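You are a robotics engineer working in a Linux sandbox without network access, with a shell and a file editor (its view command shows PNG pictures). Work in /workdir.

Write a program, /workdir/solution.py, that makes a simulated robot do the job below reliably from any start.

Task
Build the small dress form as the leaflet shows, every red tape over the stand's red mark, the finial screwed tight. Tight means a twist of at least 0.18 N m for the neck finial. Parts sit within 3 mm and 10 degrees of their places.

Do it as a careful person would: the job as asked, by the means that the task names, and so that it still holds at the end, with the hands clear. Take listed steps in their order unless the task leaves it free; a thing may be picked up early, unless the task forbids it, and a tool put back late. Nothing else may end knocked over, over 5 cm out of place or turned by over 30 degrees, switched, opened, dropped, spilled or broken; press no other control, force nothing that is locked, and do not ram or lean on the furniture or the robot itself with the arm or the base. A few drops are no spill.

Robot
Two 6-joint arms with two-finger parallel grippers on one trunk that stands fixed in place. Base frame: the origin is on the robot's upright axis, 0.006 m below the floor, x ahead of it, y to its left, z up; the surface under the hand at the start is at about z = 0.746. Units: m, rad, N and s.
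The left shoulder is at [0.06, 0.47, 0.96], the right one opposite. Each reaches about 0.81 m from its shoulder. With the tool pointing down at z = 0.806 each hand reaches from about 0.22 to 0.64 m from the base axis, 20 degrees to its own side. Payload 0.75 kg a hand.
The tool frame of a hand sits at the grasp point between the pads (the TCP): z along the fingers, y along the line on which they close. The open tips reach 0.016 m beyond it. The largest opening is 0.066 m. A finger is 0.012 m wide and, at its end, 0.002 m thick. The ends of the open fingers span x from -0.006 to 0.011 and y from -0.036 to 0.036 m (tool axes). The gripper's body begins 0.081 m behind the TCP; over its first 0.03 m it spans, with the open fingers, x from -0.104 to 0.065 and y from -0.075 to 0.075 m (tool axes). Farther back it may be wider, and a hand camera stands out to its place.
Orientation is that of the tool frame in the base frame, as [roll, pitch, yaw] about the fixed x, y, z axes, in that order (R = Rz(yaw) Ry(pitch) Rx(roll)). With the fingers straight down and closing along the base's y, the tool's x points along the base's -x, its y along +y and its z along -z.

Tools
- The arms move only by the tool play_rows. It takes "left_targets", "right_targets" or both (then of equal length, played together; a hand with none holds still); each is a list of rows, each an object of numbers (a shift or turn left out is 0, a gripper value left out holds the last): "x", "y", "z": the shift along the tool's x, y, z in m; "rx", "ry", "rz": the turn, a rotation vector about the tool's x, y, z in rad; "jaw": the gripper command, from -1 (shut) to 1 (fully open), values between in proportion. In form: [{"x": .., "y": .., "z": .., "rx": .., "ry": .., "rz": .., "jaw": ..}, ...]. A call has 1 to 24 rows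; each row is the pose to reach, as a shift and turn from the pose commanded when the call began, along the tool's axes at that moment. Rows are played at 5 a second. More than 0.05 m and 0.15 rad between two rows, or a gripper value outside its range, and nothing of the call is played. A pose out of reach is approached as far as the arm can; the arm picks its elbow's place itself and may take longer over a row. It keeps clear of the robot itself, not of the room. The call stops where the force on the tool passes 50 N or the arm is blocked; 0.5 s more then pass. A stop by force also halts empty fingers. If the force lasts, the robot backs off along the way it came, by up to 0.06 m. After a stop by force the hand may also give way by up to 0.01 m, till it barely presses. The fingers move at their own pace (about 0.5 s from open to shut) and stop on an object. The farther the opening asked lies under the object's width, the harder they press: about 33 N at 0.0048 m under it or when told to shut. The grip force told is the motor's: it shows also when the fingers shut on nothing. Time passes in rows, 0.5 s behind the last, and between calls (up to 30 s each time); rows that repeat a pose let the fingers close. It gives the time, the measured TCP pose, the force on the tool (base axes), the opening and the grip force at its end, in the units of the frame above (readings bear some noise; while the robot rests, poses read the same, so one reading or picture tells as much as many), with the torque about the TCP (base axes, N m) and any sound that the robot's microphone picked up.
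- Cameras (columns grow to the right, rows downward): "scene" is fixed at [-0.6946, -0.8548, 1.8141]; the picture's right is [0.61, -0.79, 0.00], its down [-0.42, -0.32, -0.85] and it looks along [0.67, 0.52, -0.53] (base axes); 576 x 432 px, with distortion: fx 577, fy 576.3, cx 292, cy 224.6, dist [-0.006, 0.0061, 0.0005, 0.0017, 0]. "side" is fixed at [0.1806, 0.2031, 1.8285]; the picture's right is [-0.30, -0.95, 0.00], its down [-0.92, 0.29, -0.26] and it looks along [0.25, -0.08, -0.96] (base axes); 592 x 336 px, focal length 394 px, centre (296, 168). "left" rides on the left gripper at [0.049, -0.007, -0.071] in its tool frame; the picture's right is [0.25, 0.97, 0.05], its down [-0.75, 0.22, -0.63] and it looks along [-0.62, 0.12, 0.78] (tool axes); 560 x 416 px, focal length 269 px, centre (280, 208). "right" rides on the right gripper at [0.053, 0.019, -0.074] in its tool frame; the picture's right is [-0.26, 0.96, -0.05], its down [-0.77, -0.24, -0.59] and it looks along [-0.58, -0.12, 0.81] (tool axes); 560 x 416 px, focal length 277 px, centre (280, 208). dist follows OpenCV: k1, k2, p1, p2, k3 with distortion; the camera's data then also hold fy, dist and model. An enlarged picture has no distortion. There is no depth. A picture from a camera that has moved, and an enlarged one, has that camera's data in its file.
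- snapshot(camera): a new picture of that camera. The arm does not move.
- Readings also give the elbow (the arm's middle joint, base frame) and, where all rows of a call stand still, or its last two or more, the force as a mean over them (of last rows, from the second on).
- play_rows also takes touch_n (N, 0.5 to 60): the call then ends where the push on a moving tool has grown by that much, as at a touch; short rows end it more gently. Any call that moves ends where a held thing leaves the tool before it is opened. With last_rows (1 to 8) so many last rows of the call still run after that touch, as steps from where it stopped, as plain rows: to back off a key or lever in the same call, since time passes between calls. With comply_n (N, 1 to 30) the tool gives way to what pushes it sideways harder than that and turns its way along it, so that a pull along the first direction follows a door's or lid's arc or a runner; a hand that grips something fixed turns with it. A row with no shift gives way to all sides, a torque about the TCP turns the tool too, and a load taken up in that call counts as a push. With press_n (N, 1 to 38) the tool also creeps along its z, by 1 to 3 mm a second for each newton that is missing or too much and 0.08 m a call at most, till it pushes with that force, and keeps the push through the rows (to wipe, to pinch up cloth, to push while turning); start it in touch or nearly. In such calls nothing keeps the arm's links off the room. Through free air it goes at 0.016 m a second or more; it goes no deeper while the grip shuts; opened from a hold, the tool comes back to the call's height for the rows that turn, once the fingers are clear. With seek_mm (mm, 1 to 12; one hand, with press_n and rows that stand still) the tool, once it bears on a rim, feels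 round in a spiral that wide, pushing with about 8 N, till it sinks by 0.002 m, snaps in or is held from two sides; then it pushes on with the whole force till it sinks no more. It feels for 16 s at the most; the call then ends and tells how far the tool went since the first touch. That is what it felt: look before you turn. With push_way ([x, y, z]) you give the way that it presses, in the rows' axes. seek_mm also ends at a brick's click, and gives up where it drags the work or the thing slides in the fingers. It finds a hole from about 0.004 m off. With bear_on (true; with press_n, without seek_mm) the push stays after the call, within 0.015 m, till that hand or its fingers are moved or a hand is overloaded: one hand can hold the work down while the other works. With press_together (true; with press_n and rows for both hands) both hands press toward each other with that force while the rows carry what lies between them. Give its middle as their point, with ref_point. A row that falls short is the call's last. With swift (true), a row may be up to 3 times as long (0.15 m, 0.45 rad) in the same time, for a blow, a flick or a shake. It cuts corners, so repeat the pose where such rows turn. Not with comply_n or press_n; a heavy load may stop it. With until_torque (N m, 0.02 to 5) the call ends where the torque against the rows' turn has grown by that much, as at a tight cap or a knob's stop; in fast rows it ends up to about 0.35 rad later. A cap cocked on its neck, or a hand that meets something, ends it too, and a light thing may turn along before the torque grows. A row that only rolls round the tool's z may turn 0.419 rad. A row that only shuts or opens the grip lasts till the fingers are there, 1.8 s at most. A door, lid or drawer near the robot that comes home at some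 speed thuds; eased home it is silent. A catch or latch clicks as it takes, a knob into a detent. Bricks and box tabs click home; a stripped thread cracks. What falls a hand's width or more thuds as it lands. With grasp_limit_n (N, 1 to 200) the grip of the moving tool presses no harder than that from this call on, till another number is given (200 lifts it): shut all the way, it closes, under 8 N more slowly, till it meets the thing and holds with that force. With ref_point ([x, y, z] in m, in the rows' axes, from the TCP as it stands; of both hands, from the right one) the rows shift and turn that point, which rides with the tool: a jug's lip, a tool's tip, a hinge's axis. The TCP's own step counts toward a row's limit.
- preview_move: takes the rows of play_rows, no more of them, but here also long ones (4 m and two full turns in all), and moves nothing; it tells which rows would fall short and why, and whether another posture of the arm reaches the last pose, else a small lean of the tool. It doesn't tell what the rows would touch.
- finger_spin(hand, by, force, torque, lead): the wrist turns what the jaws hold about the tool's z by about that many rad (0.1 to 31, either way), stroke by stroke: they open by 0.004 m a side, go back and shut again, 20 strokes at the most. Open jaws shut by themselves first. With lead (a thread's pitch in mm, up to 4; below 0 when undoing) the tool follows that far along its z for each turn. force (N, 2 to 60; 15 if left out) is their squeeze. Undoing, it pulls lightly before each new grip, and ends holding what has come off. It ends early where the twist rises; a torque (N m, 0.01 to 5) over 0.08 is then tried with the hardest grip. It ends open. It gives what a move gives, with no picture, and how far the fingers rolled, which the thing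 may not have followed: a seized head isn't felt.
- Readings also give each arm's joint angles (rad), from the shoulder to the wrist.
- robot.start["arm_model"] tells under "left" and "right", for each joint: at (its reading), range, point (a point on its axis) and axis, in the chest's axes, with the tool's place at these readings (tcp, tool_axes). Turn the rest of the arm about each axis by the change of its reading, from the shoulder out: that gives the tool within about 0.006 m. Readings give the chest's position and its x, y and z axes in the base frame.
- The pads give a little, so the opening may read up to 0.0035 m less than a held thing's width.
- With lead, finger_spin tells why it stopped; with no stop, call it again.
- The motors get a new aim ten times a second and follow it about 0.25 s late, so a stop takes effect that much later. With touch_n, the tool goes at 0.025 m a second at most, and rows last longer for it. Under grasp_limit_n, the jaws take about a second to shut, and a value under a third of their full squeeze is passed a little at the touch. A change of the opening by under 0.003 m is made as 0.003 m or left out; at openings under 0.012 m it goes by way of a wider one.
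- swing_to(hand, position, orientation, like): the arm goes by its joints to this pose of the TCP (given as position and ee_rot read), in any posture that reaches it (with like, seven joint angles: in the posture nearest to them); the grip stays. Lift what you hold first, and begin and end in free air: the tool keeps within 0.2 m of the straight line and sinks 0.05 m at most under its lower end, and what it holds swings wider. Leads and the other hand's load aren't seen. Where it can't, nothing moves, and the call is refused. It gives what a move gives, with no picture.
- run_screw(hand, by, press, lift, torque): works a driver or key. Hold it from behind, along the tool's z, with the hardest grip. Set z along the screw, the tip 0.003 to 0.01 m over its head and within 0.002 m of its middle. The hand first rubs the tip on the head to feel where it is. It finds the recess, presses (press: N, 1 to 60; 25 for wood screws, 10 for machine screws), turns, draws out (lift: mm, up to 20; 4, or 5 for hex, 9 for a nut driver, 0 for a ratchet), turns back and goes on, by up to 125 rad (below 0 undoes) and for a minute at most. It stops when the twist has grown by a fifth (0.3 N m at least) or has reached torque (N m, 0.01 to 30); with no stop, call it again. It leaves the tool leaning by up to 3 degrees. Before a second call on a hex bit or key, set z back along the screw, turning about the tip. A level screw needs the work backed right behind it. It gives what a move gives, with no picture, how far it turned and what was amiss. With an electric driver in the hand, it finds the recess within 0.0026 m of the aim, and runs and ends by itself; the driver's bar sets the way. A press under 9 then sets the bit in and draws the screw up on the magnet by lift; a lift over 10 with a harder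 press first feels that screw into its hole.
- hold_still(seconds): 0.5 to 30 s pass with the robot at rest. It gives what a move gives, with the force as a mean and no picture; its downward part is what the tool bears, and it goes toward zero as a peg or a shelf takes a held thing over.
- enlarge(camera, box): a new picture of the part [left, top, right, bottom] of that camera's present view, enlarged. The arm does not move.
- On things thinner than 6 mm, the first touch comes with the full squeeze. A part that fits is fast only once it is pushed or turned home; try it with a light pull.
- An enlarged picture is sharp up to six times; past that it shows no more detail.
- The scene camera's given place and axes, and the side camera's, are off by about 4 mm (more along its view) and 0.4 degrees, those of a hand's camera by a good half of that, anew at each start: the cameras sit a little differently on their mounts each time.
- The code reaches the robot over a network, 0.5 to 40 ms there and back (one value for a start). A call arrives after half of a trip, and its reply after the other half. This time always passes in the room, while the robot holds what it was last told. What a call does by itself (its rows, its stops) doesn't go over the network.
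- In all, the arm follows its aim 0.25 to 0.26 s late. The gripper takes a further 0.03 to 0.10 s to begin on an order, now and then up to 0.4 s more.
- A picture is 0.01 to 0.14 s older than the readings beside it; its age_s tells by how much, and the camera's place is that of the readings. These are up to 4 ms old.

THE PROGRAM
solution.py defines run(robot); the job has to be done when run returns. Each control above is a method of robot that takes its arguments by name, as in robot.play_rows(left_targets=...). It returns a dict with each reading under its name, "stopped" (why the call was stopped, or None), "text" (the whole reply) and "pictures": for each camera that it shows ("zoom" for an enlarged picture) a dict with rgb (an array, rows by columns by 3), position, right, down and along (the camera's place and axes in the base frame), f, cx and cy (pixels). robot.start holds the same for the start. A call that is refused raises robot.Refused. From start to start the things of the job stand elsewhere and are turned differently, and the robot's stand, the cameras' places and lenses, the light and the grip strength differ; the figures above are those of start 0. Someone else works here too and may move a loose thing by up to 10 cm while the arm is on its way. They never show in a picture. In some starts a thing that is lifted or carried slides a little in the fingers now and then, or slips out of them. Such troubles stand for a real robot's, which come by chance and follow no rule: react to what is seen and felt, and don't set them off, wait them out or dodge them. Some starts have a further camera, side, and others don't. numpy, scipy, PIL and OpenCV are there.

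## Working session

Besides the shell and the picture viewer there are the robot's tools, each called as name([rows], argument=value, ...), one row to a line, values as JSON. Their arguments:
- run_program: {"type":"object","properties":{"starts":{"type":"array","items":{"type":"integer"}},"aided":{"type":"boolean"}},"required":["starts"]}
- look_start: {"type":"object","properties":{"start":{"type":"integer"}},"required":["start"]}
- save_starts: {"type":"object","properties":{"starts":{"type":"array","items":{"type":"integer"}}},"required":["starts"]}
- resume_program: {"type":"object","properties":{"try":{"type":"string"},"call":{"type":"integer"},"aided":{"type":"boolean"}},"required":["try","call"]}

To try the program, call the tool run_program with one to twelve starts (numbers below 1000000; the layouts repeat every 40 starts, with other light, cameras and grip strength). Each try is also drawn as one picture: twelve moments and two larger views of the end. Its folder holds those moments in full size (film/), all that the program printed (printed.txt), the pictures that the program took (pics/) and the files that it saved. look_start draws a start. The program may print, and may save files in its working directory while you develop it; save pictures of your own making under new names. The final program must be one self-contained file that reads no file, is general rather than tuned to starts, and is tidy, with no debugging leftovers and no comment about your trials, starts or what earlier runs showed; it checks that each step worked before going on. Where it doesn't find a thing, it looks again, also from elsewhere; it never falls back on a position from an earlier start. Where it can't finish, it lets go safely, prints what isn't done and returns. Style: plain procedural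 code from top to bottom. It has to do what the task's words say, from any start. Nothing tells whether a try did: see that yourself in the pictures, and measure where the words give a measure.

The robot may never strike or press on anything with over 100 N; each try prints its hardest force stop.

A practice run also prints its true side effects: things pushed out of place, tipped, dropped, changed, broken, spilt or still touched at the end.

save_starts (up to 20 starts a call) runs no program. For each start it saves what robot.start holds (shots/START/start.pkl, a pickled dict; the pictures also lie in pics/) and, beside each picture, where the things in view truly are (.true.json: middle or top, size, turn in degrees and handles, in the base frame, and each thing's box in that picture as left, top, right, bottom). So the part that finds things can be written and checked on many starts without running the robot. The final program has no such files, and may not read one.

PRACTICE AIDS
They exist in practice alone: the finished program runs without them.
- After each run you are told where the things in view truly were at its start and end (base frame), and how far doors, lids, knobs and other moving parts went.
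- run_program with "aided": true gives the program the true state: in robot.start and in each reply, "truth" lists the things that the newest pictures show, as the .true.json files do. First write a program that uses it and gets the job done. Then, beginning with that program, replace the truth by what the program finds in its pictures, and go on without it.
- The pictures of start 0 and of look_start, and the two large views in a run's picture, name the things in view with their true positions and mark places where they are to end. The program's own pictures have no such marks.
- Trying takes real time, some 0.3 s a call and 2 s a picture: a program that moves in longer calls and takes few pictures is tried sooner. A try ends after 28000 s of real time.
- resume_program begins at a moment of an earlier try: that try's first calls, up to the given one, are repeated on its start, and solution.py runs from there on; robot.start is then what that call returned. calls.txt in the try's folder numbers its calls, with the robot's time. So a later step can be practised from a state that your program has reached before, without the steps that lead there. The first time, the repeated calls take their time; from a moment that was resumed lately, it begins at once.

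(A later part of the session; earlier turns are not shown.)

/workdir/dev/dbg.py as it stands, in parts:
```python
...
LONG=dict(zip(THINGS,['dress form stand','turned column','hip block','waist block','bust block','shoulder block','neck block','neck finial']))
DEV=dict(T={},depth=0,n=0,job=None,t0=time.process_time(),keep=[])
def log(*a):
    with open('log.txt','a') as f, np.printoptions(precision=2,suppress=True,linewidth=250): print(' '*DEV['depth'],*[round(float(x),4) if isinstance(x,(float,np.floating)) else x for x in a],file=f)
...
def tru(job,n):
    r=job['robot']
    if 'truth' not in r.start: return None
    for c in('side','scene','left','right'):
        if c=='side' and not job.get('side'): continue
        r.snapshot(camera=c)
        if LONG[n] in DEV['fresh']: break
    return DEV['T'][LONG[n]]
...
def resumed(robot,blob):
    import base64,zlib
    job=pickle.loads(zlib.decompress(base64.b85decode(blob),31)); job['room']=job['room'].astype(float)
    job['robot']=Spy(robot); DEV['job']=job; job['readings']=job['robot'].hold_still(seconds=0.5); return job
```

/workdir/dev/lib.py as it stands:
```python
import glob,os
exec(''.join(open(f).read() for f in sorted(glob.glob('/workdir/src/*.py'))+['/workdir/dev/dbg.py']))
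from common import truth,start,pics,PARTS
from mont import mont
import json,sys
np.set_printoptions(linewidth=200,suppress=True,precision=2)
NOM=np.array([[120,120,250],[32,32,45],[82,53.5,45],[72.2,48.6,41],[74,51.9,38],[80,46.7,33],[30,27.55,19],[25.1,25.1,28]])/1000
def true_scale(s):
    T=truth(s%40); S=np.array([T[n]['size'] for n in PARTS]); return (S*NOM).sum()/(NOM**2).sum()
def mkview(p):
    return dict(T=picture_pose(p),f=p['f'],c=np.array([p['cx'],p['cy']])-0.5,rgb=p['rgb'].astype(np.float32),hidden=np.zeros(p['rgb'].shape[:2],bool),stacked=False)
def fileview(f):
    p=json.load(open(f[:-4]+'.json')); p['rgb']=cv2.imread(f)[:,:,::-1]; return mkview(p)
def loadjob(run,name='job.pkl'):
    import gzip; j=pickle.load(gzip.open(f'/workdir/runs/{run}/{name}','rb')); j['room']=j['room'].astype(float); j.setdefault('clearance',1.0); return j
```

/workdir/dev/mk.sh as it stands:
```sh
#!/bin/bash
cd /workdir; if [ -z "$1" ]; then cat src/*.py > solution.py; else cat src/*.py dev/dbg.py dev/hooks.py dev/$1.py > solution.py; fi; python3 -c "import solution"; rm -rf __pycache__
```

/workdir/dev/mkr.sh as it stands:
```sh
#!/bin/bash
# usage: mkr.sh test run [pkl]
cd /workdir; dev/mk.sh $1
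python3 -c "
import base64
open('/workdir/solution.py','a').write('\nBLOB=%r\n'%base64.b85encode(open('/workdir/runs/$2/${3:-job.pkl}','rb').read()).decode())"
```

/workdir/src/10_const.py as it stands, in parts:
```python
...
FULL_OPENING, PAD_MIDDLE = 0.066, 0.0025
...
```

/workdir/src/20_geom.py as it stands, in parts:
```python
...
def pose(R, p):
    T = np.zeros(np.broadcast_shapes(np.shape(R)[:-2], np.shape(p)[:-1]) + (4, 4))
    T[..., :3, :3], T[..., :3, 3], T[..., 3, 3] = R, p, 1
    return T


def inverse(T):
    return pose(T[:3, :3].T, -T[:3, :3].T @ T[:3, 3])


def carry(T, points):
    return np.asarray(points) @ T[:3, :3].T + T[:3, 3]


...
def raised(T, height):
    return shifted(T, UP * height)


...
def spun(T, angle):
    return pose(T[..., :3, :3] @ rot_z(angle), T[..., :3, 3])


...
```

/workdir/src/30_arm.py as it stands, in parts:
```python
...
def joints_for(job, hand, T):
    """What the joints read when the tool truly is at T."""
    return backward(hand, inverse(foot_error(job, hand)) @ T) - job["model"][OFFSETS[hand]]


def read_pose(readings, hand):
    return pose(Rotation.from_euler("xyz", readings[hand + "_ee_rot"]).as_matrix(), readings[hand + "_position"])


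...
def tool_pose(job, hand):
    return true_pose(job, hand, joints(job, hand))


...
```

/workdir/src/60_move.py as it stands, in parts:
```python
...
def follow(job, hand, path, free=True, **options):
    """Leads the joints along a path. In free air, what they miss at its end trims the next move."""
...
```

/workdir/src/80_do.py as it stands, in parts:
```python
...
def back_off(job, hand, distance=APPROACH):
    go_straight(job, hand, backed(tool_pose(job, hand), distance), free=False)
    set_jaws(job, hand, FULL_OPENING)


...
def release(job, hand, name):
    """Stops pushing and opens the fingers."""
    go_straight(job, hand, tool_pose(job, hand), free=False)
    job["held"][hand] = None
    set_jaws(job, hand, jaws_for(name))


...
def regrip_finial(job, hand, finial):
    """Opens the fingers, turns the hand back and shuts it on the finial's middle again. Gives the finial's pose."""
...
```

run_program(starts=[49,21,22,23,24,25,26,28,29,30,31,32], aided=true)

```text
start 49: the program ran to its end; ended at 1058 s after 723 calls; force stops 0; side effects: none; picture: runs/031_start49/film.png
truly, at the start (base frame, m): dress form stand middle [0.517, 0.113, 0.861], turned 95.0 degrees; turned column middle [0.733, 0.185, 0.754], turned -1.0 degrees; hip block middle [0.301, -0.148, 0.754], turned 78.0 degrees; waist block middle [0.512, -0.083, 0.752], turned -6.0 degrees; bust block middle [0.548, 0.31, 0.75], turned -109.0 degrees; shoulder block middle [0.639, -0.142, 0.748], turned -12.0 degrees; neck block middle [0.622, -0.223, 0.74], turned -6.0 degrees; neck finial middle [0.399, -0.015, 0.745], turned -36.0 degrees
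truly, at the end (base frame, m): dress form stand middle [0.465, 0.148, 0.861], turned 93.0 degrees; turned column middle [0.465, 0.147, 0.775], turned 9.0 degrees; hip block middle [0.463, 0.148, 0.822], turned 93.0 degrees; waist block middle [0.465, 0.148, 0.867], turned 92.0 degrees; bust block middle [0.469, 0.148, 0.909], turned 93.0 degrees; shoulder block middle [0.466, 0.148, 0.946], turned 93.0 degrees; neck block middle [0.466, 0.148, 0.973], turned 92.0 degrees; neck finial middle [0.465, 0.148, 0.998], turned 93.0 degrees; needle box middle [0.18, -0.504, 0.739], turned -59.0 degrees; pink mailer left inner wall middle [0.127, -0.547, 0.732], turned to 0.0 degrees (shut 90.0, open 0.0)
truly, parts that move: pink mailer left inner wall turns from 90 (shut) to 0 (open) degrees: 0 at the start, 0 to 0 on the way, 0 at the end
setback: the column cannot be reached
setback: the column cannot be reached
The dress form is built and its finial is tight.

start 21: the program ran to its end; ended at 897 s after 614 calls; force stops 0; side effects: none; picture: runs/031_start21/film.png
truly, at the start (base frame, m): dress form stand middle [0.492, 0.055, 0.877], turned -91.0 degrees; turned column middle [0.293, -0.246, 0.769], turned -27.0 degrees; hip block middle [0.507, -0.303, 0.769], turned 31.0 degrees; waist block middle [0.425, -0.052, 0.767], turned -102.0 degrees; bust block middle [0.398, 0.196, 0.766], turned 169.0 degrees; shoulder block middle [0.452, 0.31, 0.763], turned 69.0 degrees; neck block middle [0.584, -0.124, 0.756], turned 161.0 degrees; neck finial middle [0.515, 0.32, 0.76], turned -124.0 degrees; black thread cone middle [0.494, -0.482, 0.808], turned 55.0 degrees; grey thread cone middle [0.697, -0.249, 0.808], turned -100.0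 degrees; floss box middle [0.294, -0.502, 0.754], turned -177.0 degrees; needle box middle [0.384, -0.536, 0.753], turned 58.0 degrees
truly, at the end (base frame, m): dress form stand middle [0.394, 0.09, 0.877], turned -93.0 degrees; turned column middle [0.393, 0.09, 0.79], turned -128.0 degrees; hip block middle [0.396, 0.09, 0.837], turned -93.0 degrees; waist block middle [0.395, 0.09, 0.882], turned -93.0 degrees; bust block middle [0.391, 0.09, 0.924], turned -93.0 degrees; shoulder block middle [0.394, 0.09, 0.961], turned -93.0 degrees; neck block middle [0.395, 0.091, 0.988], turned -93.0 degrees; neck finial middle [0.394, 0.09, 1.013], turned -78.0 degrees; floss box middle [0.294, -0.502, 0.754], turned -177.0 degrees; needle box middle [0.384, -0.536, 0.753], turned 58.0 degrees; black thread cone middle [0.494, -0.482, 0.808], turned 55.0 degrees
truly, parts that move: pink mailer left inner wall turns from 90 (shut) to 0 (open) degrees: 0 at the start, 0 to 0 on the way, 0 at the end; pink mailer left wall top turns from 90 (shut) to 0 (open) degrees: 0 at the start, 0 to 0 on the way, 0 at the end
The dress form is built and its finial is tight.

start 22: the program ran to its end; ended at 1211 s after 817 calls; force stops 0; side effects: none; picture: runs/031_start22/film.png
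truly, at the start (base frame, m): dress form stand middle [0.505, -0.03, 0.853], turned 172.0 degrees; turned column middle [0.499, 0.142, 0.758], turned -162.0 degrees; hip block middle [0.574, -0.33, 0.758], turned -77.0 degrees; waist block middle [0.48, 0.306, 0.757], turned -77.0 degrees; bust block middle [0.404, 0.164, 0.755], turned -7.0 degrees; shoulder block middle [0.479, -0.2, 0.753], turned 69.0 degrees; neck block middle [0.612, -0.142, 0.746], turned -59.0 degrees; neck finial middle [0.374, -0.105, 0.751], turned 36.0 degrees
truly, at the end (base frame, m): dress form stand middle [0.371, 0.048, 0.853], turned 167.0 degrees; turned column middle [0.371, 0.047, 0.777], turned 22.0 degrees; hip block middle [0.371, 0.046, 0.819], turned 166.0 degrees; waist block middle [0.371, 0.047, 0.858], turned 166.0 degrees; bust block middle [0.372, 0.05, 0.895], turned 168.0 degrees; shoulder block middle [0.371, 0.048, 0.928], turned 168.0 degrees; neck block middle [0.371, 0.048, 0.952], turned 165.0 degrees; neck finial middle [0.371, 0.048, 0.974], turned 115.0 degrees; floss box middle [0.358, -0.555, 0.747], turned 7.0 degrees
truly, parts that move: pink mailer left inner wall turns from 90 (shut) to 0 (open) degrees: 0 at the start, 0 to 0 on the way, 0 at the end; pink mailer left wall top turns from 90 (shut) to 0 (open) degrees: 0 at the start, 0 to 0 on the way, 0 at the end; pink mailer left back ear turns from 90 (shut) to 0 (open) degrees: 0 at the start, 0 to 0 on the way, 0 at the end; pink mailer left outer wall turns from 90 (shut) to 0 (open) degrees: -0 at the start, -0 to -0 on the way, -0 at the end; pink mailer left front ear turns from 90 (shut) to 0 (open) degrees: -0 at the start, -0 to -0 on the way, -0 at the end
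setback: the hip has slid too far in the fingers
The dress form is built and its finial is tight.

start 23: the program ran to its end; ended at 1367 s after 876 calls; force stops 0; side effects: none; picture: runs/031_start23/film.png
truly, at the start (base frame, m): dress form stand middle [0.519, -0.013, 0.881], turned 55.0 degrees; turned column middle [0.359, -0.007, 0.771], turned -44.0 degrees; hip block middle [0.456, -0.252, 0.771], turned 17.0 degrees; waist block middle [0.497, 0.286, 0.769], turned -180.0 degrees; bust block middle [0.283, 0.203, 0.768], turned -173.0 degrees; shoulder block middle [0.565, -0.145, 0.765], turned 138.0 degrees; neck block middle [0.398, 0.078, 0.758], turned -73.0 degrees; neck finial middle [0.475, 0.354, 0.762], turned 71.0 degrees
truly, at the end (base frame, m): dress form stand middle [0.419, -0.102, 0.881], turned 68.0 degrees; turned column middle [0.419, -0.101, 0.793], turned -59.0 degrees; hip block middle [0.418, -0.101, 0.841], turned 66.0 degrees; waist block middle [0.419, -0.101, 0.887], turned 66.0 degrees; bust block middle [0.423, -0.103, 0.929], turned 66.0 degrees; shoulder block middle [0.42, -0.102, 0.967], turned 66.0 degrees; neck block middle [0.42, -0.102, 0.995], turned 66.0 degrees; neck finial middle [0.419, -0.102, 1.02], turned 106.0 degrees; floss box middle [0.436, -0.524, 0.757], turned 14.0 degrees
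truly, parts that move: pink mailer left inner wall turns from 90 (shut) to 0 (open) degrees: 0 at the start, 0 to 0 on the way, 0 at the end; pink mailer left wall top turns from 90 (shut) to 0 (open) degrees: 0 at the start, 0 to 0 on the way, 0 at the end; pink mailer left outer wall turns from 90 (shut) to 0 (open) degrees: -0 at the start, -0 to -0 on the way, -0 at the end; pink mailer left front ear turns from 90 (shut) to 0 (open) degrees: -0 at the start, -0 to -0 on the way, -0 at the end; pink mailer left back ear turns from 90 (shut) to 0 (open) degrees: 0 at the start, 0 to 0 on the way, 0 at the end; pink mailer front wall turns from 90 (shut) to 0 (open) degrees: 0 at the start, 0 to 0 on the way, 0 at the end
setback: the stand is not where it should be
setback: the hip is not where it should be
setback: the hip has slid too far in the fingers
setback: the waist has slid too far in the fingers
setback: the waist is not where it should be
setback: the neck is not where it should be
The dress form is built and its finial is tight.

start 24: the program ran to its end; ended at 1171 s after 843 calls; force stops 0; side effects: none; picture: runs/031_start24/film.png
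truly, at the start (base frame, m): dress form stand middle [0.324, -0.042, 0.861], turned 123.0 degrees; turned column middle [0.407, -0.124, 0.759], turned -77.0 degrees; hip block middle [0.489, 0.0, 0.759], turned -78.0 degrees; waist block middle [0.478, 0.147, 0.757], turned 44.0 degrees; bust block middle [0.464, 0.292, 0.755], turned -7.0 degrees; shoulder block middle [0.369, -0.222, 0.753], turned 100.0 degrees; neck block middle [0.48, -0.251, 0.746], turned 176.0 degrees; neck finial middle [0.269, 0.16, 0.75], turned -23.0 degrees; dress form leaflet middle [0.664, 0.202, 0.87], turned -93.0 degrees; grey thread cone middle [0.651, -0.169, 0.799], turned 103.0 degrees
truly, at the end (base frame, m): dress form stand middle [0.324, -0.042, 0.861], turned 122.0 degrees; turned column middle [0.325, -0.041, 0.778], turned -120.0 degrees; hip block middle [0.322, -0.043, 0.823], turned 119.0 degrees; waist block middle [0.324, -0.042, 0.866], turned 119.0 degrees; bust block middle [0.327, -0.04, 0.905], turned 120.0 degrees; shoulder block middle [0.325, -0.041, 0.941], turned 120.0 degrees; neck block middle [0.324, -0.042, 0.967], turned 119.0 degrees; neck finial middle [0.324, -0.042, 0.99], turned 123.0 degrees; floss box middle [0.232, -0.479, 0.745], turned -66.0 degrees
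truly, parts that move: pink mailer left inner wall turns from 90 (shut) to 0 (open) degrees: 0 at the start, 0 to 0 on the way, 0 at the end; pink mailer left wall top turns from 90 (shut) to 0 (open) degrees: 0 at the start, 0 to 0 on the way, 0 at the end; pink mailer left outer wall turns from 90 (shut) to 0 (open) degrees: -0 at the start, -0 to -0 on the way, -0 at the end; pink mailer left back ear turns from 90 (shut) to 0 (open) degrees: 0 at the start, 0 to 0 on the way, 0 at the end
The dress form is built and its finial is tight.

start 25: the program ran to its end; ended at 1285 s after 875 calls; force stops 0; side effects: none; picture: runs/031_start25/film.png
truly, at the start (base frame, m): dress form stand middle [0.399, 0.137, 0.855], turned 119.0 degrees; turned column middle [0.256, -0.12, 0.756], turned 93.0 degrees; hip block middle [0.552, -0.219, 0.756], turned -105.0 degrees; waist block middle [0.285, 0.421, 0.755], turned -101.0 degrees; bust block middle [0.367, -0.047, 0.753], turned -142.0 degrees; shoulder block middle [0.424, 0.305, 0.751], turned -148.0 degrees; neck block middle [0.571, 0.063, 0.744], turned 140.0 degrees; neck finial middle [0.306, 0.224, 0.748], turned 152.0 degrees; dress form leaflet middle [0.588, 0.386, 0.862], turned -82.0 degrees
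truly, at the end (base frame, m): dress form stand middle [0.387, 0.088, 0.855], turned 60.0 degrees; turned column middle [0.387, 0.087, 0.776], turned 65.0 degrees; hip block middle [0.385, 0.089, 0.819], turned 59.0 degrees; waist block middle [0.386, 0.088, 0.86], turned 59.0 degrees; bust block middle [0.389, 0.086, 0.898], turned 58.0 degrees; shoulder block middle [0.387, 0.087, 0.933], turned 58.0 degrees; neck block middle [0.387, 0.088, 0.958], turned 58.0 degrees; neck finial middle [0.387, 0.088, 0.98], turned 139.0 degrees; floss box middle [0.31, -0.521, 0.743], turned 138.0 degrees; needle box middle [0.474, -0.469, 0.769], turned 93.0 degrees
truly, parts that move: pink mailer left inner wall turns from 90 (shut) to 0 (open) degrees: 0 at the start, 0 to 0 on the way, 0 at the end; pink mailer left wall top turns from 90 (shut) to 0 (open) degrees: 0 at the start, 0 to 0 on the way, 0 at the end; pink mailer left outer wall turns from 90 (shut) to 0 (open) degrees: -0 at the start, -0 to -0 on the way, -0 at the end; pink mailer left back ear turns from 90 (shut) to 0 (open) degrees: 0 at the start, 0 to 0 on the way, 0 at the end; pink mailer left lid wing turns from 90 (shut) to 0 (open) degrees: 0 at the start, 0 to 0 on the way, 0 at the end
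setback: the left hand finds no free way
setback: the left hand finds no free way
setback: the left hand finds no free way
setback: the left hand finds no free way
setback: the left hand finds no free way
Not done: the finial is not screwed down tight. Not on the stand: nothing.

start 26: the program ran to its end; ended at 945 s after 733 calls; force stops 0; side effects: none; picture: runs/031_start26/film.png
truly, at the start (base frame, m): dress form stand middle [0.332, 0.025, 0.86], turned -91.0 degrees; turned column middle [0.248, 0.247, 0.763], turned 34.0 degrees; hip block middle [0.394, -0.298, 0.763], turned -131.0 degrees; waist block middle [0.372, 0.147, 0.761], turned -13.0 degrees; bust block middle [0.548, 0.018, 0.76], turned -7.0 degrees; shoulder block middle [0.33, 0.284, 0.758], turned -83.0 degrees; neck block middle [0.479, 0.032, 0.751], turned -51.0 degrees; neck finial middle [0.536, -0.069, 0.755], turned 94.0 degrees; dress form leaflet middle [0.602, 0.32, 0.872], turned -88.0 degrees; grey thread cone middle [0.531, -0.447, 0.805], turned 102.0 degrees; needle box middle [0.377, -0.524, 0.759], turned 18.0 degrees; floss box middle [0.258, -0.524, 0.751], turned -60.0 degrees
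truly, at the end (base frame, m): dress form stand middle [0.336, 0.024, 0.86], turned -98.0 degrees; turned column middle [0.336, 0.023, 0.782], turned 142.0 degrees; hip block middle [0.338, 0.023, 0.824], turned -98.0 degrees; waist block middle [0.337, 0.023, 0.865], turned -98.0 degrees; bust block middle [0.334, 0.024, 0.902], turned -98.0 degrees; shoulder block middle [0.336, 0.023, 0.935], turned -98.0 degrees; neck block middle [0.336, 0.023, 0.96], turned -99.0 degrees; neck finial middle [0.336, 0.024, 0.982], turned 68.0 degrees; floss box middle [0.258, -0.524, 0.751], turned -60.0 degrees; needle box middle [0.377, -0.524, 0.759], turned 18.0 degrees; pink mailer left inner wall middle [0.274, -0.635, 0.743], turned to 0.0 degrees (shut 90.0, open 0.0)
truly, parts that move: pink mailer left inner wall turns from 90 (shut) to 0 (open) degrees: 0 at the start, 0 to 0 on the way, 0 at the end; pink mailer left wall top turns from 90 (shut) to 0 (open) degrees: 0 at the start, 0 to 0 on the way, 0 at the end; pink mailer left back ear turns from 90 (shut) to 0 (open) degrees: 0 at the start, 0 to 0 on the way, 0 at the end; pink mailer left outer wall turns from 90 (shut) to 0 (open) degrees: -0 at the start, -0 to -0 on the way, -0 at the end; pink mailer left lid wing turns from 90 (shut) to 0 (open) degrees: 0 at the start, 0 to 0 on the way, 0 at the end
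The dress form is built and its finial is tight.

start 28: the program ran to its end; ended at 456 s after 281 calls; force stops 0; side effects: none; picture: runs/031_start28/film.png
truly, at the start (base frame, m): dress form stand middle [0.445, 0.11, 0.854], turned 140.0 degrees; turned column middle [0.232, 0.114, 0.753], turned -23.0 degrees; hip block middle [0.297, -0.222, 0.753], turned 25.0 degrees; waist block middle [0.477, 0.313, 0.751], turned 138.0 degrees; bust block middle [0.563, 0.048, 0.75], turned -107.0 degrees; shoulder block middle [0.356, 0.32, 0.747], turned 64.0 degrees; neck block middle [0.413, 0.256, 0.74], turned 126.0 degrees; neck finial middle [0.457, -0.067, 0.745], turned -123.0 degrees
truly, at the end (base frame, m): dress form stand middle [0.445, 0.109, 0.854], turned 141.0 degrees; turned column middle [0.445, 0.109, 0.773], turned 118.0 degrees; hip block middle [0.297, -0.222, 0.753], turned 25.0 degrees; waist block middle [0.477, 0.313, 0.751], turned 138.0 degrees; bust block middle [0.563, 0.048, 0.75], turned -107.0 degrees; shoulder block middle [0.356, 0.32, 0.747], turned 64.0 degrees; neck block middle [0.413, 0.256, 0.74], turned 126.0 degrees; neck finial middle [0.457, -0.067, 0.745], turned -123.0 degrees; needle box middle [0.298, -0.434, 0.739], turned 47.0 degrees; floss box middle [0.178, -0.398, 0.74], turned 31.0 degrees; pink mailer left inner wall middle [0.249, -0.571, 0.732], turned to 0.0 degrees (shut 90.0, open 0.0); black thread cone middle [0.493, 0.517, 0.792], turned 57.0 degrees; pink mailer left wall top middle [0.243, -0.608, 0.732], turned to 0.0 degrees (shut 90.0, open 0.0)
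truly, parts that move: pink mailer left inner wall turns from 90 (shut) to 0 (open) degrees: 0 at the start, 0 to 0 on the way, 0 at the end; pink mailer left wall top turns from 90 (shut) to 0 (open) degrees: 0 at the start, 0 to 0 on the way, 0 at the end; pink mailer left outer wall turns from 90 (shut) to 0 (open) degrees: -0 at the start, -0 to -0 on the way, -0 at the end
setback: the hip cannot be brought to the rod
setback: the hip cannot be brought to the rod
setback: the hip cannot be brought to the rod
setback: the hip cannot be brought to the rod
setback: the hip cannot be brought to the rod
setback: the hip cannot be brought to the rod
setback: the hip cannot be brought to the rod
setback: the hip cannot be brought to the rod
setback: the hip cannot be brought to the rod
setback: the hip cannot be brought to the rod
Not done: the hip cannot be brought to the rod. Not on the stand: hip, waist, bust, shoulder, neck, finial.

start 29: the program ran to its end; ended at 1084 s after 723 calls; force stops 0; side effects: none; picture: runs/031_start29/film.png
truly, at the start (base frame, m): dress form stand middle [0.417, -0.073, 0.865], turned -113.0 degrees; turned column middle [0.445, -0.191, 0.762], turned -16.0 degrees; hip block middle [0.338, -0.306, 0.762], turned 175.0 degrees; waist block middle [0.505, -0.303, 0.76], turned 84.0 degrees; bust block middle [0.563, 0.175, 0.758], turned 115.0 degrees; shoulder block middle [0.475, 0.067, 0.756], turned 167.0 degrees; neck block middle [0.511, -0.39, 0.748], turned 10.0 degrees; neck finial middle [0.455, -0.44, 0.753], turned -117.0 degrees; pencil cup middle [0.583, -0.533, 0.786], turned -85.0 degrees; black thread cone middle [0.646, -0.379, 0.797], turned -80.0 degrees; grey thread cone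 middle [0.417, -0.65, 0.797], turned -10.0 degrees; dress form leaflet middle [0.702, -0.02, 0.866], turned -112.0 degrees
truly, at the end (base frame, m): dress form stand middle [0.402, -0.08, 0.865], turned -117.0 degrees; turned column middle [0.403, -0.079, 0.782], turned 67.0 degrees; hip block middle [0.404, -0.08, 0.827], turned -120.0 degrees; waist block middle [0.403, -0.08, 0.871], turned -118.0 degrees; bust block middle [0.4, -0.078, 0.911], turned -117.0 degrees; shoulder block middle [0.402, -0.079, 0.947], turned -118.0 degrees; neck block middle [0.402, -0.079, 0.973], turned -119.0 degrees; neck finial middle [0.402, -0.08, 0.997], turned -174.0 degrees; grey thread cone middle [0.417, -0.65, 0.797], turned -10.0 degrees
truly, parts that move: pink mailer left inner wall turns from 90 (shut) to 0 (open) degrees: 0 at the start, 0 to 0 on the way, 0 at the end
The dress form is built and its finial is tight.

start 30: the program ran to its end; ended at 1197 s after 848 calls; force stops 0; side effects: none; picture: runs/031_start30/film.png
truly, at the start (base frame, m): dress form stand middle [0.498, 0.019, 0.864], turned -93.0 degrees; turned column middle [0.482, -0.226, 0.766], turned -94.0 degrees; hip block middle [0.306, 0.193, 0.766], turned -88.0 degrees; waist block middle [0.362, -0.265, 0.764], turned 100.0 degrees; bust block middle [0.396, 0.196, 0.762], turned -46.0 degrees; shoulder block middle [0.463, -0.303, 0.76], turned 110.0 degrees; neck block middle [0.432, -0.168, 0.753], turned -179.0 degrees; neck finial middle [0.302, -0.065, 0.758], turned 26.0 degrees; dress form leaflet middle [0.654, 0.272, 0.872], turned -81.0 degrees; grey thread cone middle [0.681, -0.087, 0.808], turned -118.0 degrees; pencil cup middle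 [0.662, -0.225, 0.792], turned -12.0 degrees; black thread cone middle [0.601, -0.37, 0.808], turned -168.0 degrees
truly, at the end (base frame, m): dress form stand middle [0.392, 0.053, 0.864], turned -112.0 degrees; turned column middle [0.393, 0.054, 0.785], turned -2.0 degrees; hip block middle [0.395, 0.052, 0.828], turned -111.0 degrees; waist block middle [0.394, 0.053, 0.869], turned -113.0 degrees; bust block middle [0.39, 0.054, 0.907], turned -112.0 degrees; shoulder block middle [0.392, 0.053, 0.942], turned -113.0 degrees; neck block middle [0.393, 0.053, 0.967], turned -113.0 degrees; neck finial middle [0.392, 0.053, 0.989], turned -151.0 degrees; floss box middle [0.414, -0.562, 0.754], turned -25.0 degrees
truly, parts that move: pink mailer left inner wall turns from 90 (shut) to 0 (open) degrees: 0 at the start, 0 to 0 on the way, 0 at the end
Not done: the finial is not screwed down tight. Not on the stand: nothing.

start 31: the program ran to its end; ended at 1035 s after 702 calls; force stops 0; side effects: none; picture: runs/031_start31/film.png
truly, at the start (base frame, m): dress form stand middle [0.372, 0.092, 0.877], turned 176.0 degrees; turned column middle [0.534, 0.227, 0.772], turned -74.0 degrees; hip block middle [0.388, 0.268, 0.772], turned 83.0 degrees; waist block middle [0.499, -0.243, 0.77], turned 152.0 degrees; bust block middle [0.501, -0.047, 0.769], turned -5.0 degrees; shoulder block middle [0.482, 0.047, 0.766], turned 78.0 degrees; neck block middle [0.224, -0.261, 0.759], turned -40.0 degrees; neck finial middle [0.348, -0.107, 0.763], turned 180.0 degrees; dress form leaflet middle [0.691, 0.191, 0.884], turned -101.0 degrees; black thread cone middle [0.661, -0.258, 0.81], turned -7.0 degrees
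truly, at the end (base frame, m): dress form stand middle [0.372, 0.092, 0.877], turned 175.0 degrees; turned column middle [0.372, 0.091, 0.793], turned -101.0 degrees; hip block middle [0.372, 0.09, 0.839], turned 175.0 degrees; waist block middle [0.372, 0.091, 0.883], turned 174.0 degrees; bust block middle [0.373, 0.095, 0.924], turned 174.0 degrees; shoulder block middle [0.372, 0.093, 0.96], turned 175.0 degrees; neck block middle [0.372, 0.092, 0.987], turned 173.0 degrees; neck finial middle [0.372, 0.092, 1.011], turned 63.0 degrees; floss box middle [0.193, -0.651, 0.772], turned 43.0 degrees; needle box middle [0.339, -0.657, 0.766], turned -3.0 degrees
The dress form is built and its finial is tight.

start 32: the program ran to its end; ended at 1068 s after 749 calls; force stops 0; side effects: none; picture: runs/031_start32/film.png
truly, at the start (base frame, m): dress form stand middle [0.484, 0.02, 0.858], turned 47.0 degrees; turned column middle [0.359, -0.166, 0.758], turned -176.0 degrees; hip block middle [0.369, 0.265, 0.758], turned -151.0 degrees; waist block middle [0.485, -0.134, 0.756], turned 37.0 degrees; bust block middle [0.317, -0.299, 0.754], turned 55.0 degrees; shoulder block middle [0.331, 0.089, 0.752], turned -20.0 degrees; neck block middle [0.309, 0.015, 0.745], turned 169.0 degrees; neck finial middle [0.375, -0.064, 0.749], turned -72.0 degrees; dress form leaflet middle [0.638, 0.242, 0.863], turned -84.0 degrees; pencil cup middle [0.609, -0.31, 0.783], turned 118.0 degrees
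truly, at the end (base frame, m): dress form stand middle [0.444, 0.139, 0.858], turned 69.0 degrees; turned column middle [0.445, 0.14, 0.777], turned 128.0 degrees; hip block middle [0.443, 0.141, 0.822], turned 66.0 degrees; waist block middle [0.444, 0.14, 0.864], turned 67.0 degrees; bust block middle [0.448, 0.139, 0.903], turned 68.0 degrees; shoulder block middle [0.445, 0.139, 0.937], turned 66.0 degrees; neck block middle [0.444, 0.14, 0.963], turned 68.0 degrees; neck finial middle [0.444, 0.139, 0.986], turned -36.0 degrees
The dress form is built and its finial is tight.
```

```bash
cd /workdir && for r in 25 30; do echo == $r; tail -22 runs/031_start$r/log.txt | grep -v "finial True" | cut -c1-190; done; echo; grep -B4 -m1 "no free way" runs/031_start25/log.txt | cut -c1-150;  grep -A3 "no free way" runs/031_start25/log.txt | cut -c1-100 | tail -8;  echo; grep -B2 SETBACK runs/031_start23/log.txt | cut -c1-150; cd dev; python3 mapv.py 031_start28 031_start25:0
```

```text
== 25
  STROKE 574 2.99 above 2.3 free 0.035 felt [-2 -4 -2 -2 -4 -5 -2 -2 -2  0  2 -2 -2  0 -1] 0.0229 z 22.2 [0.38, 0.09, 0.982] 95.0 105.0
  STROKE 596 2.99 above 1.9 free 0.02 felt [ 2 -4 -1 -1  2  2  5 -1  0  3  1  4  4  3  2 -1] 0.0226 z 21.6 [0.381, 0.09, 0.981] -75.0 105.0
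  STROKE 619 2.99 above 1.8 free 0.025 felt [-4  2  2  5  0 -1 -1 -2  3  0  2 -1  2  2 -2  0] 0.0226 z 21.2 [0.382, 0.089, 0.981] 112.0 104.0
  STROKE 640 2.99 above 1.0 free 0.03 felt [-2 -4  1  3 -2  4 -2 -1 -1  1 -3  0 -2  2  1] 0.0227 z 22.1 [0.384, 0.088, 0.981] -60.0 103.0
  STROKE 684 2.98 above 0.7 free 0.03 felt [12 13 14  7 10  9  8 12  7 13  6 10  8 10  7  6] 0.0226 z 22.1 [0.383, 0.087, 0.98] 148.0 60.0
  STROKE 706 0.89 above 0.4 free 0.03 felt [14 12 17 14 14 12  8 14 12 12 13 12 12 14 15] 0.0228 z 21.6 [0.383, 0.087, 0.98] 98.0 14.0
  STROKE 730 0.98 above 0.4 free 0.03 felt [14 10 15 13 13 10 11 11 14 17 13 11 12 12 12 13] 0.0226 z 21.1 [0.383, 0.087, 0.98] 50.0 -33.0
  STROKE 755 1.03 above 0.7 free 0.03 felt [ 8  5  5  8 13  7 10 13  8 13  9 14 10 13 15 14] 0.0226 z 22.3 [0.384, 0.088, 0.98] 10.0 -73.0
  STROKE 787 1.37 above 0.3 free 0.03 felt [10 14 13 14 16 10  4  7  6  8  6  5 14 10 12 16] 0.0226 z 21.2 [0.385, 0.088, 0.98] -46.0 -128.0
  STROKE 834 2.18 above 0.7 free 0.035 felt [10 10 11 12 10 12 18 12 12 14 12 16 16 14  8 16] 0.0226 z 21.6 [0.386, 0.088, 0.98] -160.0 120.0
  STROKE 866 1.33 above 0.6 free 0.035 felt [18 12  8 14 12 12 11 14 12 12 12 16 10 14 12 14] 0.0226 z 21.8 [0.387, 0.088, 0.98] 139.0 60.0
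 > clear_hands call 870 t 1274 cpu 58
== 30
  ODD 773 play_rows {'stopped': 'stopped in row 2 (left hand): the torque grew by the amount asked; the commanded pose is now the measured one', 'stopped in row 2 (left hand)': 'the torque g
  STROKE 774 0.03 above 0.3 free 0.03 felt [-36] 0.0226 z 19.6 [0.389, 0.055, 0.989] -142.0 -103.0
  ODD 783 play_rows {'stopped': 'stopped in row 2 (left hand): the torque grew by the amount asked; the commanded pose is now the measured one', 'stopped in row 2 (left hand)': 'the torque g
  STROKE 784 0.03 above 0.4 free 0.03 felt [-36] 0.0226 z 20.6 [0.39, 0.055, 0.989] -144.0 -104.0
  ODD 792 play_rows {'stopped': 'stopped in row 3 (left hand): the torque grew by the amount asked; the commanded pose is now the measured one', 'stopped in row 3 (left hand)': 'the torque g
  STROKE 793 0.05 above 0.6 free 0.03 felt [-32] 0.0224 z 21.1 [0.39, 0.054, 0.989] -146.0 -106.0
  ODD 800 play_rows {'stopped': 'stopped in row 3 (left hand): the torque grew by the amount asked; the commanded pose is now the measured one', 'stopped in row 3 (left hand)': 'the torque g
  STROKE 801 0.08 above 0.5 free 0.03 felt [-43] 0.0224 z 20.4 [0.39, 0.053, 0.989] -150.0 -110.0
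  ODD 811 play_rows {'stopped': 'stopped in row 3 (left hand): the torque grew by the amount asked; the commanded pose is now the measured one', 'stopped in row 3 (left hand)': 'the torque g
  STROKE 812 0.06 above -0.1 free 0.03 felt [-42] 0.0224 z 21.8 [0.391, 0.053, 0.989] -150.0 -111.0
  ODD 822 play_rows {'stopped': 'stopped in row 3 (left hand): the torque grew by the amount asked; the commanded pose is now the measured one', 'stopped in row 3 (left hand)': 'the torque g
  STROKE 823 0.05 above -0.1 free 0.03 felt [-31] 0.0224 z 22.4 [0.391, 0.053, 0.989] -149.0 -110.0
  ODD 833 play_rows {'stopped': 'stopped in row 3 (left hand): the torque grew by the amount asked; the commanded pose is now the measured one', 'stopped in row 3 (left hand)': 'the torque g
  STROKE 834 0.08 above 0.4 free 0.03 felt [-39] 0.0224 z 22.8 [0.392, 0.053, 0.989] -151.0 -112.0
 > clear_hands call 843 t 1184 cpu 45

  look 436 left shoulder True 0.85 0.63 off [ 1.  -2.3  0.3 -0.2 -0.  -0.4] err [-4.4  3.7  0.4 -0.6  0. ]
 look 438 left stand True 0.96 0.94 off [ 1.2 -2.3  0.   0.  -0.   0.2] err [-4.7  3.6  0.6  0.   0. ]
 look 442 left stand True 0.98 0.74 off [ 0.1  0.9 -0.9 -0.   0.1 -0.1] err [-4.6  4.5 -0.4 -0.1  0. ]
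 > take left neck call 442 t 735 cpu 50
 SETBACK 442 the left hand finds no free way
 SETBACK 442 the left hand finds no free way
 > take left neck call 442 t 735 cpu 52
 SETBACK 442 the left hand finds no free way
 > take left neck call 442 t 735 cpu 52
 SETBACK 442 the left hand finds no free way
 > take left neck call 442 t 735 cpu 53
  look 446 left neck True 0.95 1.0 off [ 1.8 -0.5  1.4 -0.2  0.1 -1.7] err [-4.2  5.1  1.4  0.3  0. 
  in hand 449 neck 0.95 1.0 opening 0.052 moved [ 0.1 -0.1  0.7 -0.  -0.1  0. ] err [-4.2  5.   1.1 

  look 184 right stand False 0.17 0.81 missing True
  look 187 right stand False 0.04 0.69 missing True
 SETBACK 187 the stand is not where it should be
--
 > take right hip call 270 t 368 cpu 37
  look 274 right hip False 0.0 0.71 missing True
 SETBACK 274 the hip is not where it should be
--
  look 301 left stand True 0.93 0.96 off [ 0.8 -1.6 -0.7  0.   0.  -0.2] err [-5.8 -6.6 -0.2 -0.3  0. ]
  in hand 302 hip 0.88 0.87 opening 0.056 moved [-0.8 -0.6 -0.5  4.6 -1.6  0.4] err [-6.3 -5.4  0.9 -0.5  4. ]
 SETBACK 302 the hip has slid too far in the fingers
--
  look 366 right stand True 0.94 0.88 off [ 0.4  0.5 -1.4 -0.1  0.2  1.7] err [-6.6 -4.4 -1.2 -0.9  0. ]
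  in hand 367 waist 0.74 1.0 opening 0.044 moved [ 0.3 -1.  -1.6 -1.1 -3.2  1.5] err [-6.8 -6.   0.  -0.2  3. ]
 SETBACK 367 the waist has slid too far in the fingers
--
  in hand 383 waist 0.8 1.0 opening 0.066 moved [-0.2  0.7  0.3  0.1 -0.2  0.5] err [-4.6 -4.6 -0.  -0.4  0. ]
  ODD 385 play_rows {'stopped': 'stopped in row 6 (left hand): the held thing left the tool; the commanded pose is now the measured one', 'stopped in 
 SETBACK 385 the waist is not where it should be
--
  ODD 595 play_rows {'right hand out of reach, approached as far as the arm can': 'row 1 (row 1: joint 2 at its end (1 is at the shoulder); short by 0
  ODD 596 play_rows {'right hand out of reach, approached as far as the arm can': 'row 2 (row 2: joint 2 at its end (1 is at the shoulder); short by 0
 SETBACK 598 the neck is not where it should be
```

View /workdir/dev/m.png

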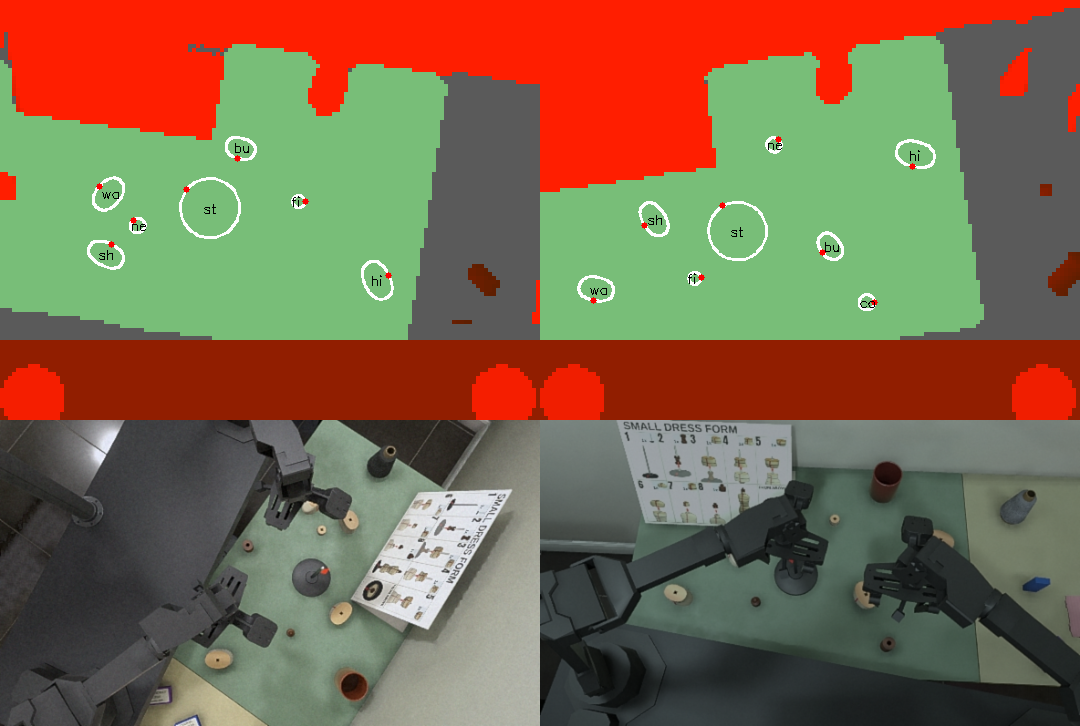

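```bash
cd /workdir; grep STROKE runs/031_start30/log.txt | sed -n 9,17p | cut -c1-170; echo; for d in runs/0{29,30,31}_*; do l=$(grep STROKE $d/log.txt | tail -1 | sed 's/ *STROKE [0-9]* //; s/free //; s/felt //; s/0.02[0-9]* z.*\]//'); p=$(grep STROKE $d/log.txt | tail -2 | head -1 | awk '{print $NF}'); [ -n "$l" ] && echo "${d##*start} $(grep -c 'torque grew' $d/log.txt) $l $p" | tr -s ' '; done
```

```text
  STROKE 579 2.98 above 2.5 free 0.03 felt [-2  0 -2  1  4  0  2 -2 -1  2  4 -1  3  1  3] 0.0226 z 22.2 [0.385, 0.057, 0.991] -144.0 -94.0
  STROKE 600 2.99 above 2.2 free 0.03 felt [-1 -1  0 -1  2  2 -1  1 -1  2  1  1  1  0  4] 0.0224 z 21.8 [0.385, 0.057, 0.991] 44.0 -95.0
  STROKE 621 2.98 above 1.7 free 0.03 felt [ 2  3 -1 -5 -1  1 -3  0  0  0  1  0  1 -1  5] 0.0228 z 21.8 [0.385, 0.057, 0.99] -128.0 -95.0
  STROKE 642 2.98 above 1.0 free 0.03 felt [ 2  1 -2  0  0  2  4  2  0 -4  1 -1  0  1 -1] 0.023 z 21.4 [0.385, 0.057, 0.99] 61.0 -95.0
  STROKE 670 2.98 above 0.6 free 0.03 felt [ 9 -1  2  0  4  2  2  4 11  9 12 11  7 15 13 13] 0.0226 z 21.5 [0.385, 0.057, 0.989] -109.0 -95.0
  STROKE 677 0.17 above 0.2 free 0.03 felt [-22] 0.0224 z 21.8 [0.385, 0.057, 0.989] -118.0 -96.0
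  STROKE 691 0.14 above 0.1 free 0.03 felt [-31] 0.0224 z 22.9 [0.385, 0.057, 0.989] -123.0 -96.0
  STROKE 699 0.08 above 0.3 free 0.03 felt [-29] 0.0226 z 22.1 [0.386, 0.057, 0.989] -122.0 -97.0
  STROKE 710 0.17 above -0.1 free 0.03 felt [-13] 0.0226 z 22.3 [0.388, 0.056, 0.989] -126.0 -100.0

1 0 0.83 above 1.0 0.03 [ 8 10 15 8 11 12 12 12 15 16 18 17 23 29] -162.0 -177.0 -177.0
13 0 0.52 above 0.1 0.04 [ 4 8 23 23 27] -127.0 -3.0 -2.0
2 0 1.47 above 0.4 0.03 [ 0 -2 1 3 8 3 4 16 14 18 21 24] 169.0 8.0 8.0
6 0 0.48 above 0.4 0.03 [11 12 18 16 20 22 28] 31.0 59.0 59.0
7 0 1.97 above 0.7 0.03 [ 0 -3 3 9 7 11 9 10 16 13 16 20 18 18 23 25] -65.0 176.0 176.0
8 0 2.07 above 0.8 0.04 [-2 -2 3 4 3 10 8 10 14 14 18 15 22 23 17 24] 101.0 -91.0 -90.0
10 0 0.33 above 0.3 0.03 [21 21 20 24] 40.0 42.0 43.0
11 0 1.93 above 0.7 0.03 [ 1 1 4 1 8 10 7 11 14 13 17 22 12 22 26 17] -91.0 -109.0 -106.0
12 0 0.83 above 0.1 0.03 [ 3 12 5 11 13 12 17 16 21 22 23] -45.0 -107.0 -107.0
14 0 0.58 above 0.1 0.03 [11 15 11 15 24 17 18 27 22] -27.0 2.0 3.0
15 0 0.57 above 0.3 0.03 [15 13 11 15 15 20 19 18 24] 60.0 172.0 -159.0
16 11 0.27 above 0.4 0.03 [18 25 24] 165.0 -170.0 -169.0
17 0 0.72 above 0.9 0.04 [ 0 1 11 19 21 29] 22.0 26.0 26.0
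19 0 0.28 above 0.3 0.04 [19 24 24] 29.0 168.0 168.0
20 0 0.33 above 0.3 0.04 [19 19 23 22] -50.0 116.0 118.0
4 0 2.32 above 0.6 0.035 [-1 4 2 2 4 8 8 11 12 14 16 14 18 18 22 25] -53.0 -21.0 -21.0
21 0 1.37 above 0.3 0.03 [ 1 4 -5 1 4 13 21 20 21 32] -78.0 -93.0 -93.0
22 1 1.03 above 0.4 0.03 [-2 13 19 21 17 21 19 17 12 8 6 7 11 5 13] 115.0 167.0 169.0
23 0 1.72 above 0.7 0.0375 [ 3 4 2 4 8 6 8 10 14 10 14 16 14 17 21 26] 106.0 68.0 68.0
24 0 0.48 above 0.2 0.035 [ 8 5 11 18 22 22 20] 123.0 122.0 122.0
25 0 1.33 above 0.6 0.035 [18 12 8 14 12 12 11 14 12 12 12 16 10 14 12 14] 139.0 60.0 120.0
26 0 0.58 above -0.1 0.035 [18 14 6 11 12 16 20 24 22] 68.0 -98.0 -96.0
29 0 0.43 above -0.3 0.03 [14 11 10 22 18 25] -174.0 -117.0 -116.0
30 17 0.08 above 0.4 0.03 [-39] -151.0 -112.0 -110.0
31 0 0.87 above 0.3 0.04 [ 2 6 7 11 12 12 16 20 18 19 25 27] 63.0 175.0 175.0
32 0 2.27 above 1.1 0.03 [ 1 3 0 2 4 8 12 9 16 11 16 20 19 19 22 28] -36.0 69.0 70.0
49 0 0.42 above 0.0 0.03 [16 13 15 20 25 30] 93.0 93.0 94.0
```

```bash
cd /workdir && ls runs/031_start25/*.pkl | tr '\n' ' ' | sed 's/runs.031_start25.//g'; grep -n -E "screw_on|look 7[0-9][0-9] " runs/031_start25/log.txt | cut -c1-80; sed -n 706,716p runs/031_start25/calls.txt | tr '\n' ';'
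cat > dev/t12.py <<'E'
def run(robot):
    job=resumed(robot,BLOB); hand='left'
    try:
        job['aim'][hand]=read_pose(job['readings'],hand)
        job['readings']=job['robot'].play_rows(left_targets=[dict(rz=0.1*k) for k in range(1,12)],until_torque=0.02); log(job['readings']['stopped'])
        job['aim'][hand]=read_pose(job['readings'],hand); job['trim'][hand]=np.zeros(6)
        finial=pose(np.eye(3),carry(tool_pose(job,hand),[PAD_MIDDLE,0,0.0215]))
        for d in (0.003,0.008,0.013,0.018,0.025):
            finial=regrip_finial(job,hand,finial); grip=inverse(finial)@tool_pose(job,hand); o=[]; F=[]
            for a in np.arange(1,19)*0.05:
                follow(job,hand,[joints_for(job,hand,raised(spun(finial,-a),-d)@grip)],free=False); o.append(job['readings'][hand+'_torque'][2]); F.append(job['readings'][hand+'_ft_force'])
            t=tru(job,'finial'); log('D',d,(np.array(o)*100).round().astype(int),np.mean(F,0),'z',(tool_pose(job,hand)[:3,3]-finial[:3,3])*1000,t['yaw'],DEV['T'][LONG['stand']]['yaw'],DEV['T'][LONG['stand']]['tilt'])
        release(job,hand,'finial'); back_off(job,hand,0.035)
    except Exception: log(traceback.format_exc()); print('CRASH',traceback.format_exc()[-200:])
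E
dev/mkr.sh t12 031_start25 job.pkl
```

```text
fits.pkl job.pkl job0.pkl job115.pkl job118.pkl job151.pkl job162.pkl job184.pkl job196.pkl job205.pkl job221.pkl job232.pkl job255.pkl job274.pkl job298.pkl job318.pkl job339.pkl job352.pkl job361.pkl job378.pkl job398.pkl job417.pkl job436.pkl job442.pkl job452.pkl job472.pkl job486.pkl rec.pkl 169: > screw_on left call 486 t 815 cpu 55
203:  look 710 left finial True 0.93 1.0 off [-0.1 -0.3  0.1 -0.1  0.3  0.4] err
205:  look 734 left finial True 0.93 1.0 off [-0.2 -0.4  0.2 -0.1  0.3 -4.1] err
207:  look 759 left finial True 0.96 1.0 off [ 0.8  0.6 -0.4 -0.4 -0.2  1. ] err
209:  look 791 left finial True 0.99 1.0 off [ 1.3 -0.3  0.4 -0.4 -0.1  0.5] err
706 1105.2 s snapshot;707 1106.2 s play_rows;708 1107.1 s play_rows;709 1112.2 s play_rows;710 1112.2 s enlarge;711 1113.2 s play_rows;712 1114.2 s play_rows;713 1115.7 s play_rows;714 1116.6 s play_rows;715 1117.6 s play_rows;716 1118.5 s play_rows;
```

resume_program(try="031_start25", call=706, aided=true)

```text
start 25: the program ran to its end; ended at 1249 s after 137 calls; force stops 0; side effects: none; picture: runs/032_start25/film.png
truly, at the start (base frame, m): dress form stand middle [0.399, 0.137, 0.855], turned 119.0 degrees; turned column middle [0.256, -0.12, 0.756], turned 93.0 degrees; hip block middle [0.552, -0.219, 0.756], turned -105.0 degrees; waist block middle [0.285, 0.421, 0.755], turned -101.0 degrees; bust block middle [0.367, -0.047, 0.753], turned -142.0 degrees; shoulder block middle [0.424, 0.305, 0.751], turned -148.0 degrees; neck block middle [0.571, 0.063, 0.744], turned 140.0 degrees; neck finial middle [0.306, 0.224, 0.748], turned 152.0 degrees; dress form leaflet middle [0.588, 0.386, 0.862], turned -82.0 degrees
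truly, at the end (base frame, m): dress form stand middle [0.397, 0.111, 0.855], turned -138.0 degrees; turned column middle [0.396, 0.111, 0.776], turned -134.0 degrees; hip block middle [0.398, 0.109, 0.819], turned -140.0 degrees; waist block middle [0.397, 0.111, 0.86], turned -140.0 degrees; bust block middle [0.395, 0.114, 0.898], turned -141.0 degrees; shoulder block middle [0.397, 0.112, 0.933], turned -141.0 degrees; neck block middle [0.397, 0.111, 0.958], turned -141.0 degrees; neck finial middle [0.397, 0.111, 0.98], turned -129.0 degrees; dress form leaflet middle [0.588, 0.386, 0.862], turned -82.0 degrees; pencil cup middle [0.689, -0.054, 0.782], turned 144.0 degrees; floss box middle [0.31, -0.521, 0.743], turned 138.0 degrees; needle box middle [0.474, -0.469, 0.769], turned 93.0 degrees
truly, parts that move: pink mailer left inner wall turns from 90 (shut) to 0 (open) degrees: 0 at the start, 0 to 0 on the way, 0 at the end; pink mailer left wall top turns from 90 (shut) to 0 (open) degrees: 0 at the start, 0 to 0 on the way, 0 at the end; pink mailer left outer wall turns from 90 (shut) to 0 (open) degrees: -0 at the start, -0 to -0 on the way, -0 at the end; pink mailer left back ear turns from 90 (shut) to 0 (open) degrees: 0 at the start, 0 to 0 on the way, 0 at the end; pink mailer left lid wing turns from 90 (shut) to 0 (open) degrees: 0 at the start, 0 to 0 on the way, 0 at the end
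```

```bash
cd /workdir && cut -c1-220 runs/032_start25/log.txt
```

```text
 ODD 2 play_rows {'stopped': 'stopped in row 9 (left hand): the torque grew by the amount asked; the commanded pose is now the measured one', 'stopped in row 9 (left hand)': 'the torque grew by the amount asked; the comm
 stopped in row 9 (left hand): the torque grew by the amount asked; the commanded pose is now the measured one
 look 6 left finial True 0.95 1.0 off [-0.8  0.3  0.6 -0.2  0.4  0.3] err [-5.5  3.1  1.4 -0.   0. ]
 D 0.003 [ 8 11  6 10  5 14  7 16 13 15 12 10 15 15 13 12 11 12] [-0.99  1.25  2.54] z [ 2.2  -0.49 20.67] 17.0 -64.0 0
 look 35 left finial True 0.97 1.0 off [-0.2 -0.2 -0.  -0.4  0.1 -0.3] err [-5.6  3.9  1.4  0.   0. ]
 D 0.008 [-3 11 11 10 12 19 19 16 21 16 16 18 19 19 15  8 16 16] [-1.26  1.62  5.61] z [ 2.22  0.14 20.05] -15.0 -95.0 0
 look 59 left finial True 0.94 1.0 off [ 0.3  0.2  0.1 -0.4 -0.1  0.2] err [-5.3  3.3  1.4  0.   0. ]
 D 0.013 [-8  5  4 18 17 19 20 16 19 19 18 18 20 21 17 22  7 14] [-0.79  0.52  7.52] z [ 2.55 -0.8  15.58] -52.0 -127.0 0
 look 85 left finial True 0.95 1.0 off [ 2.1 10.1 -0.  -0.5  0.1  0.8] err [-5.2  3.4  1.4  0.   0. ]
 D 0.018 [ 3 10 16  9  7 11 10 13 15  8 18 16 16 23 20 23 15 14] [-2.07  1.12 11.87] z [ 2.27 -0.09 15.36] -94.0 -128.0 0
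 look 112 left finial True 0.96 1.0 off [ 1.1  1.6 -0.1 -0.4  0.1  1.2] err [-5.1  3.2  1.3  0.   0. ]
 D 0.025 [ 7 14 15 21 16 19 23 20 20 28 29 29 23 25 26 29 19 13] [-3.54  2.67 16.79] z [ 3.35  0.33 15.04] -129.0 -138.0 0
```

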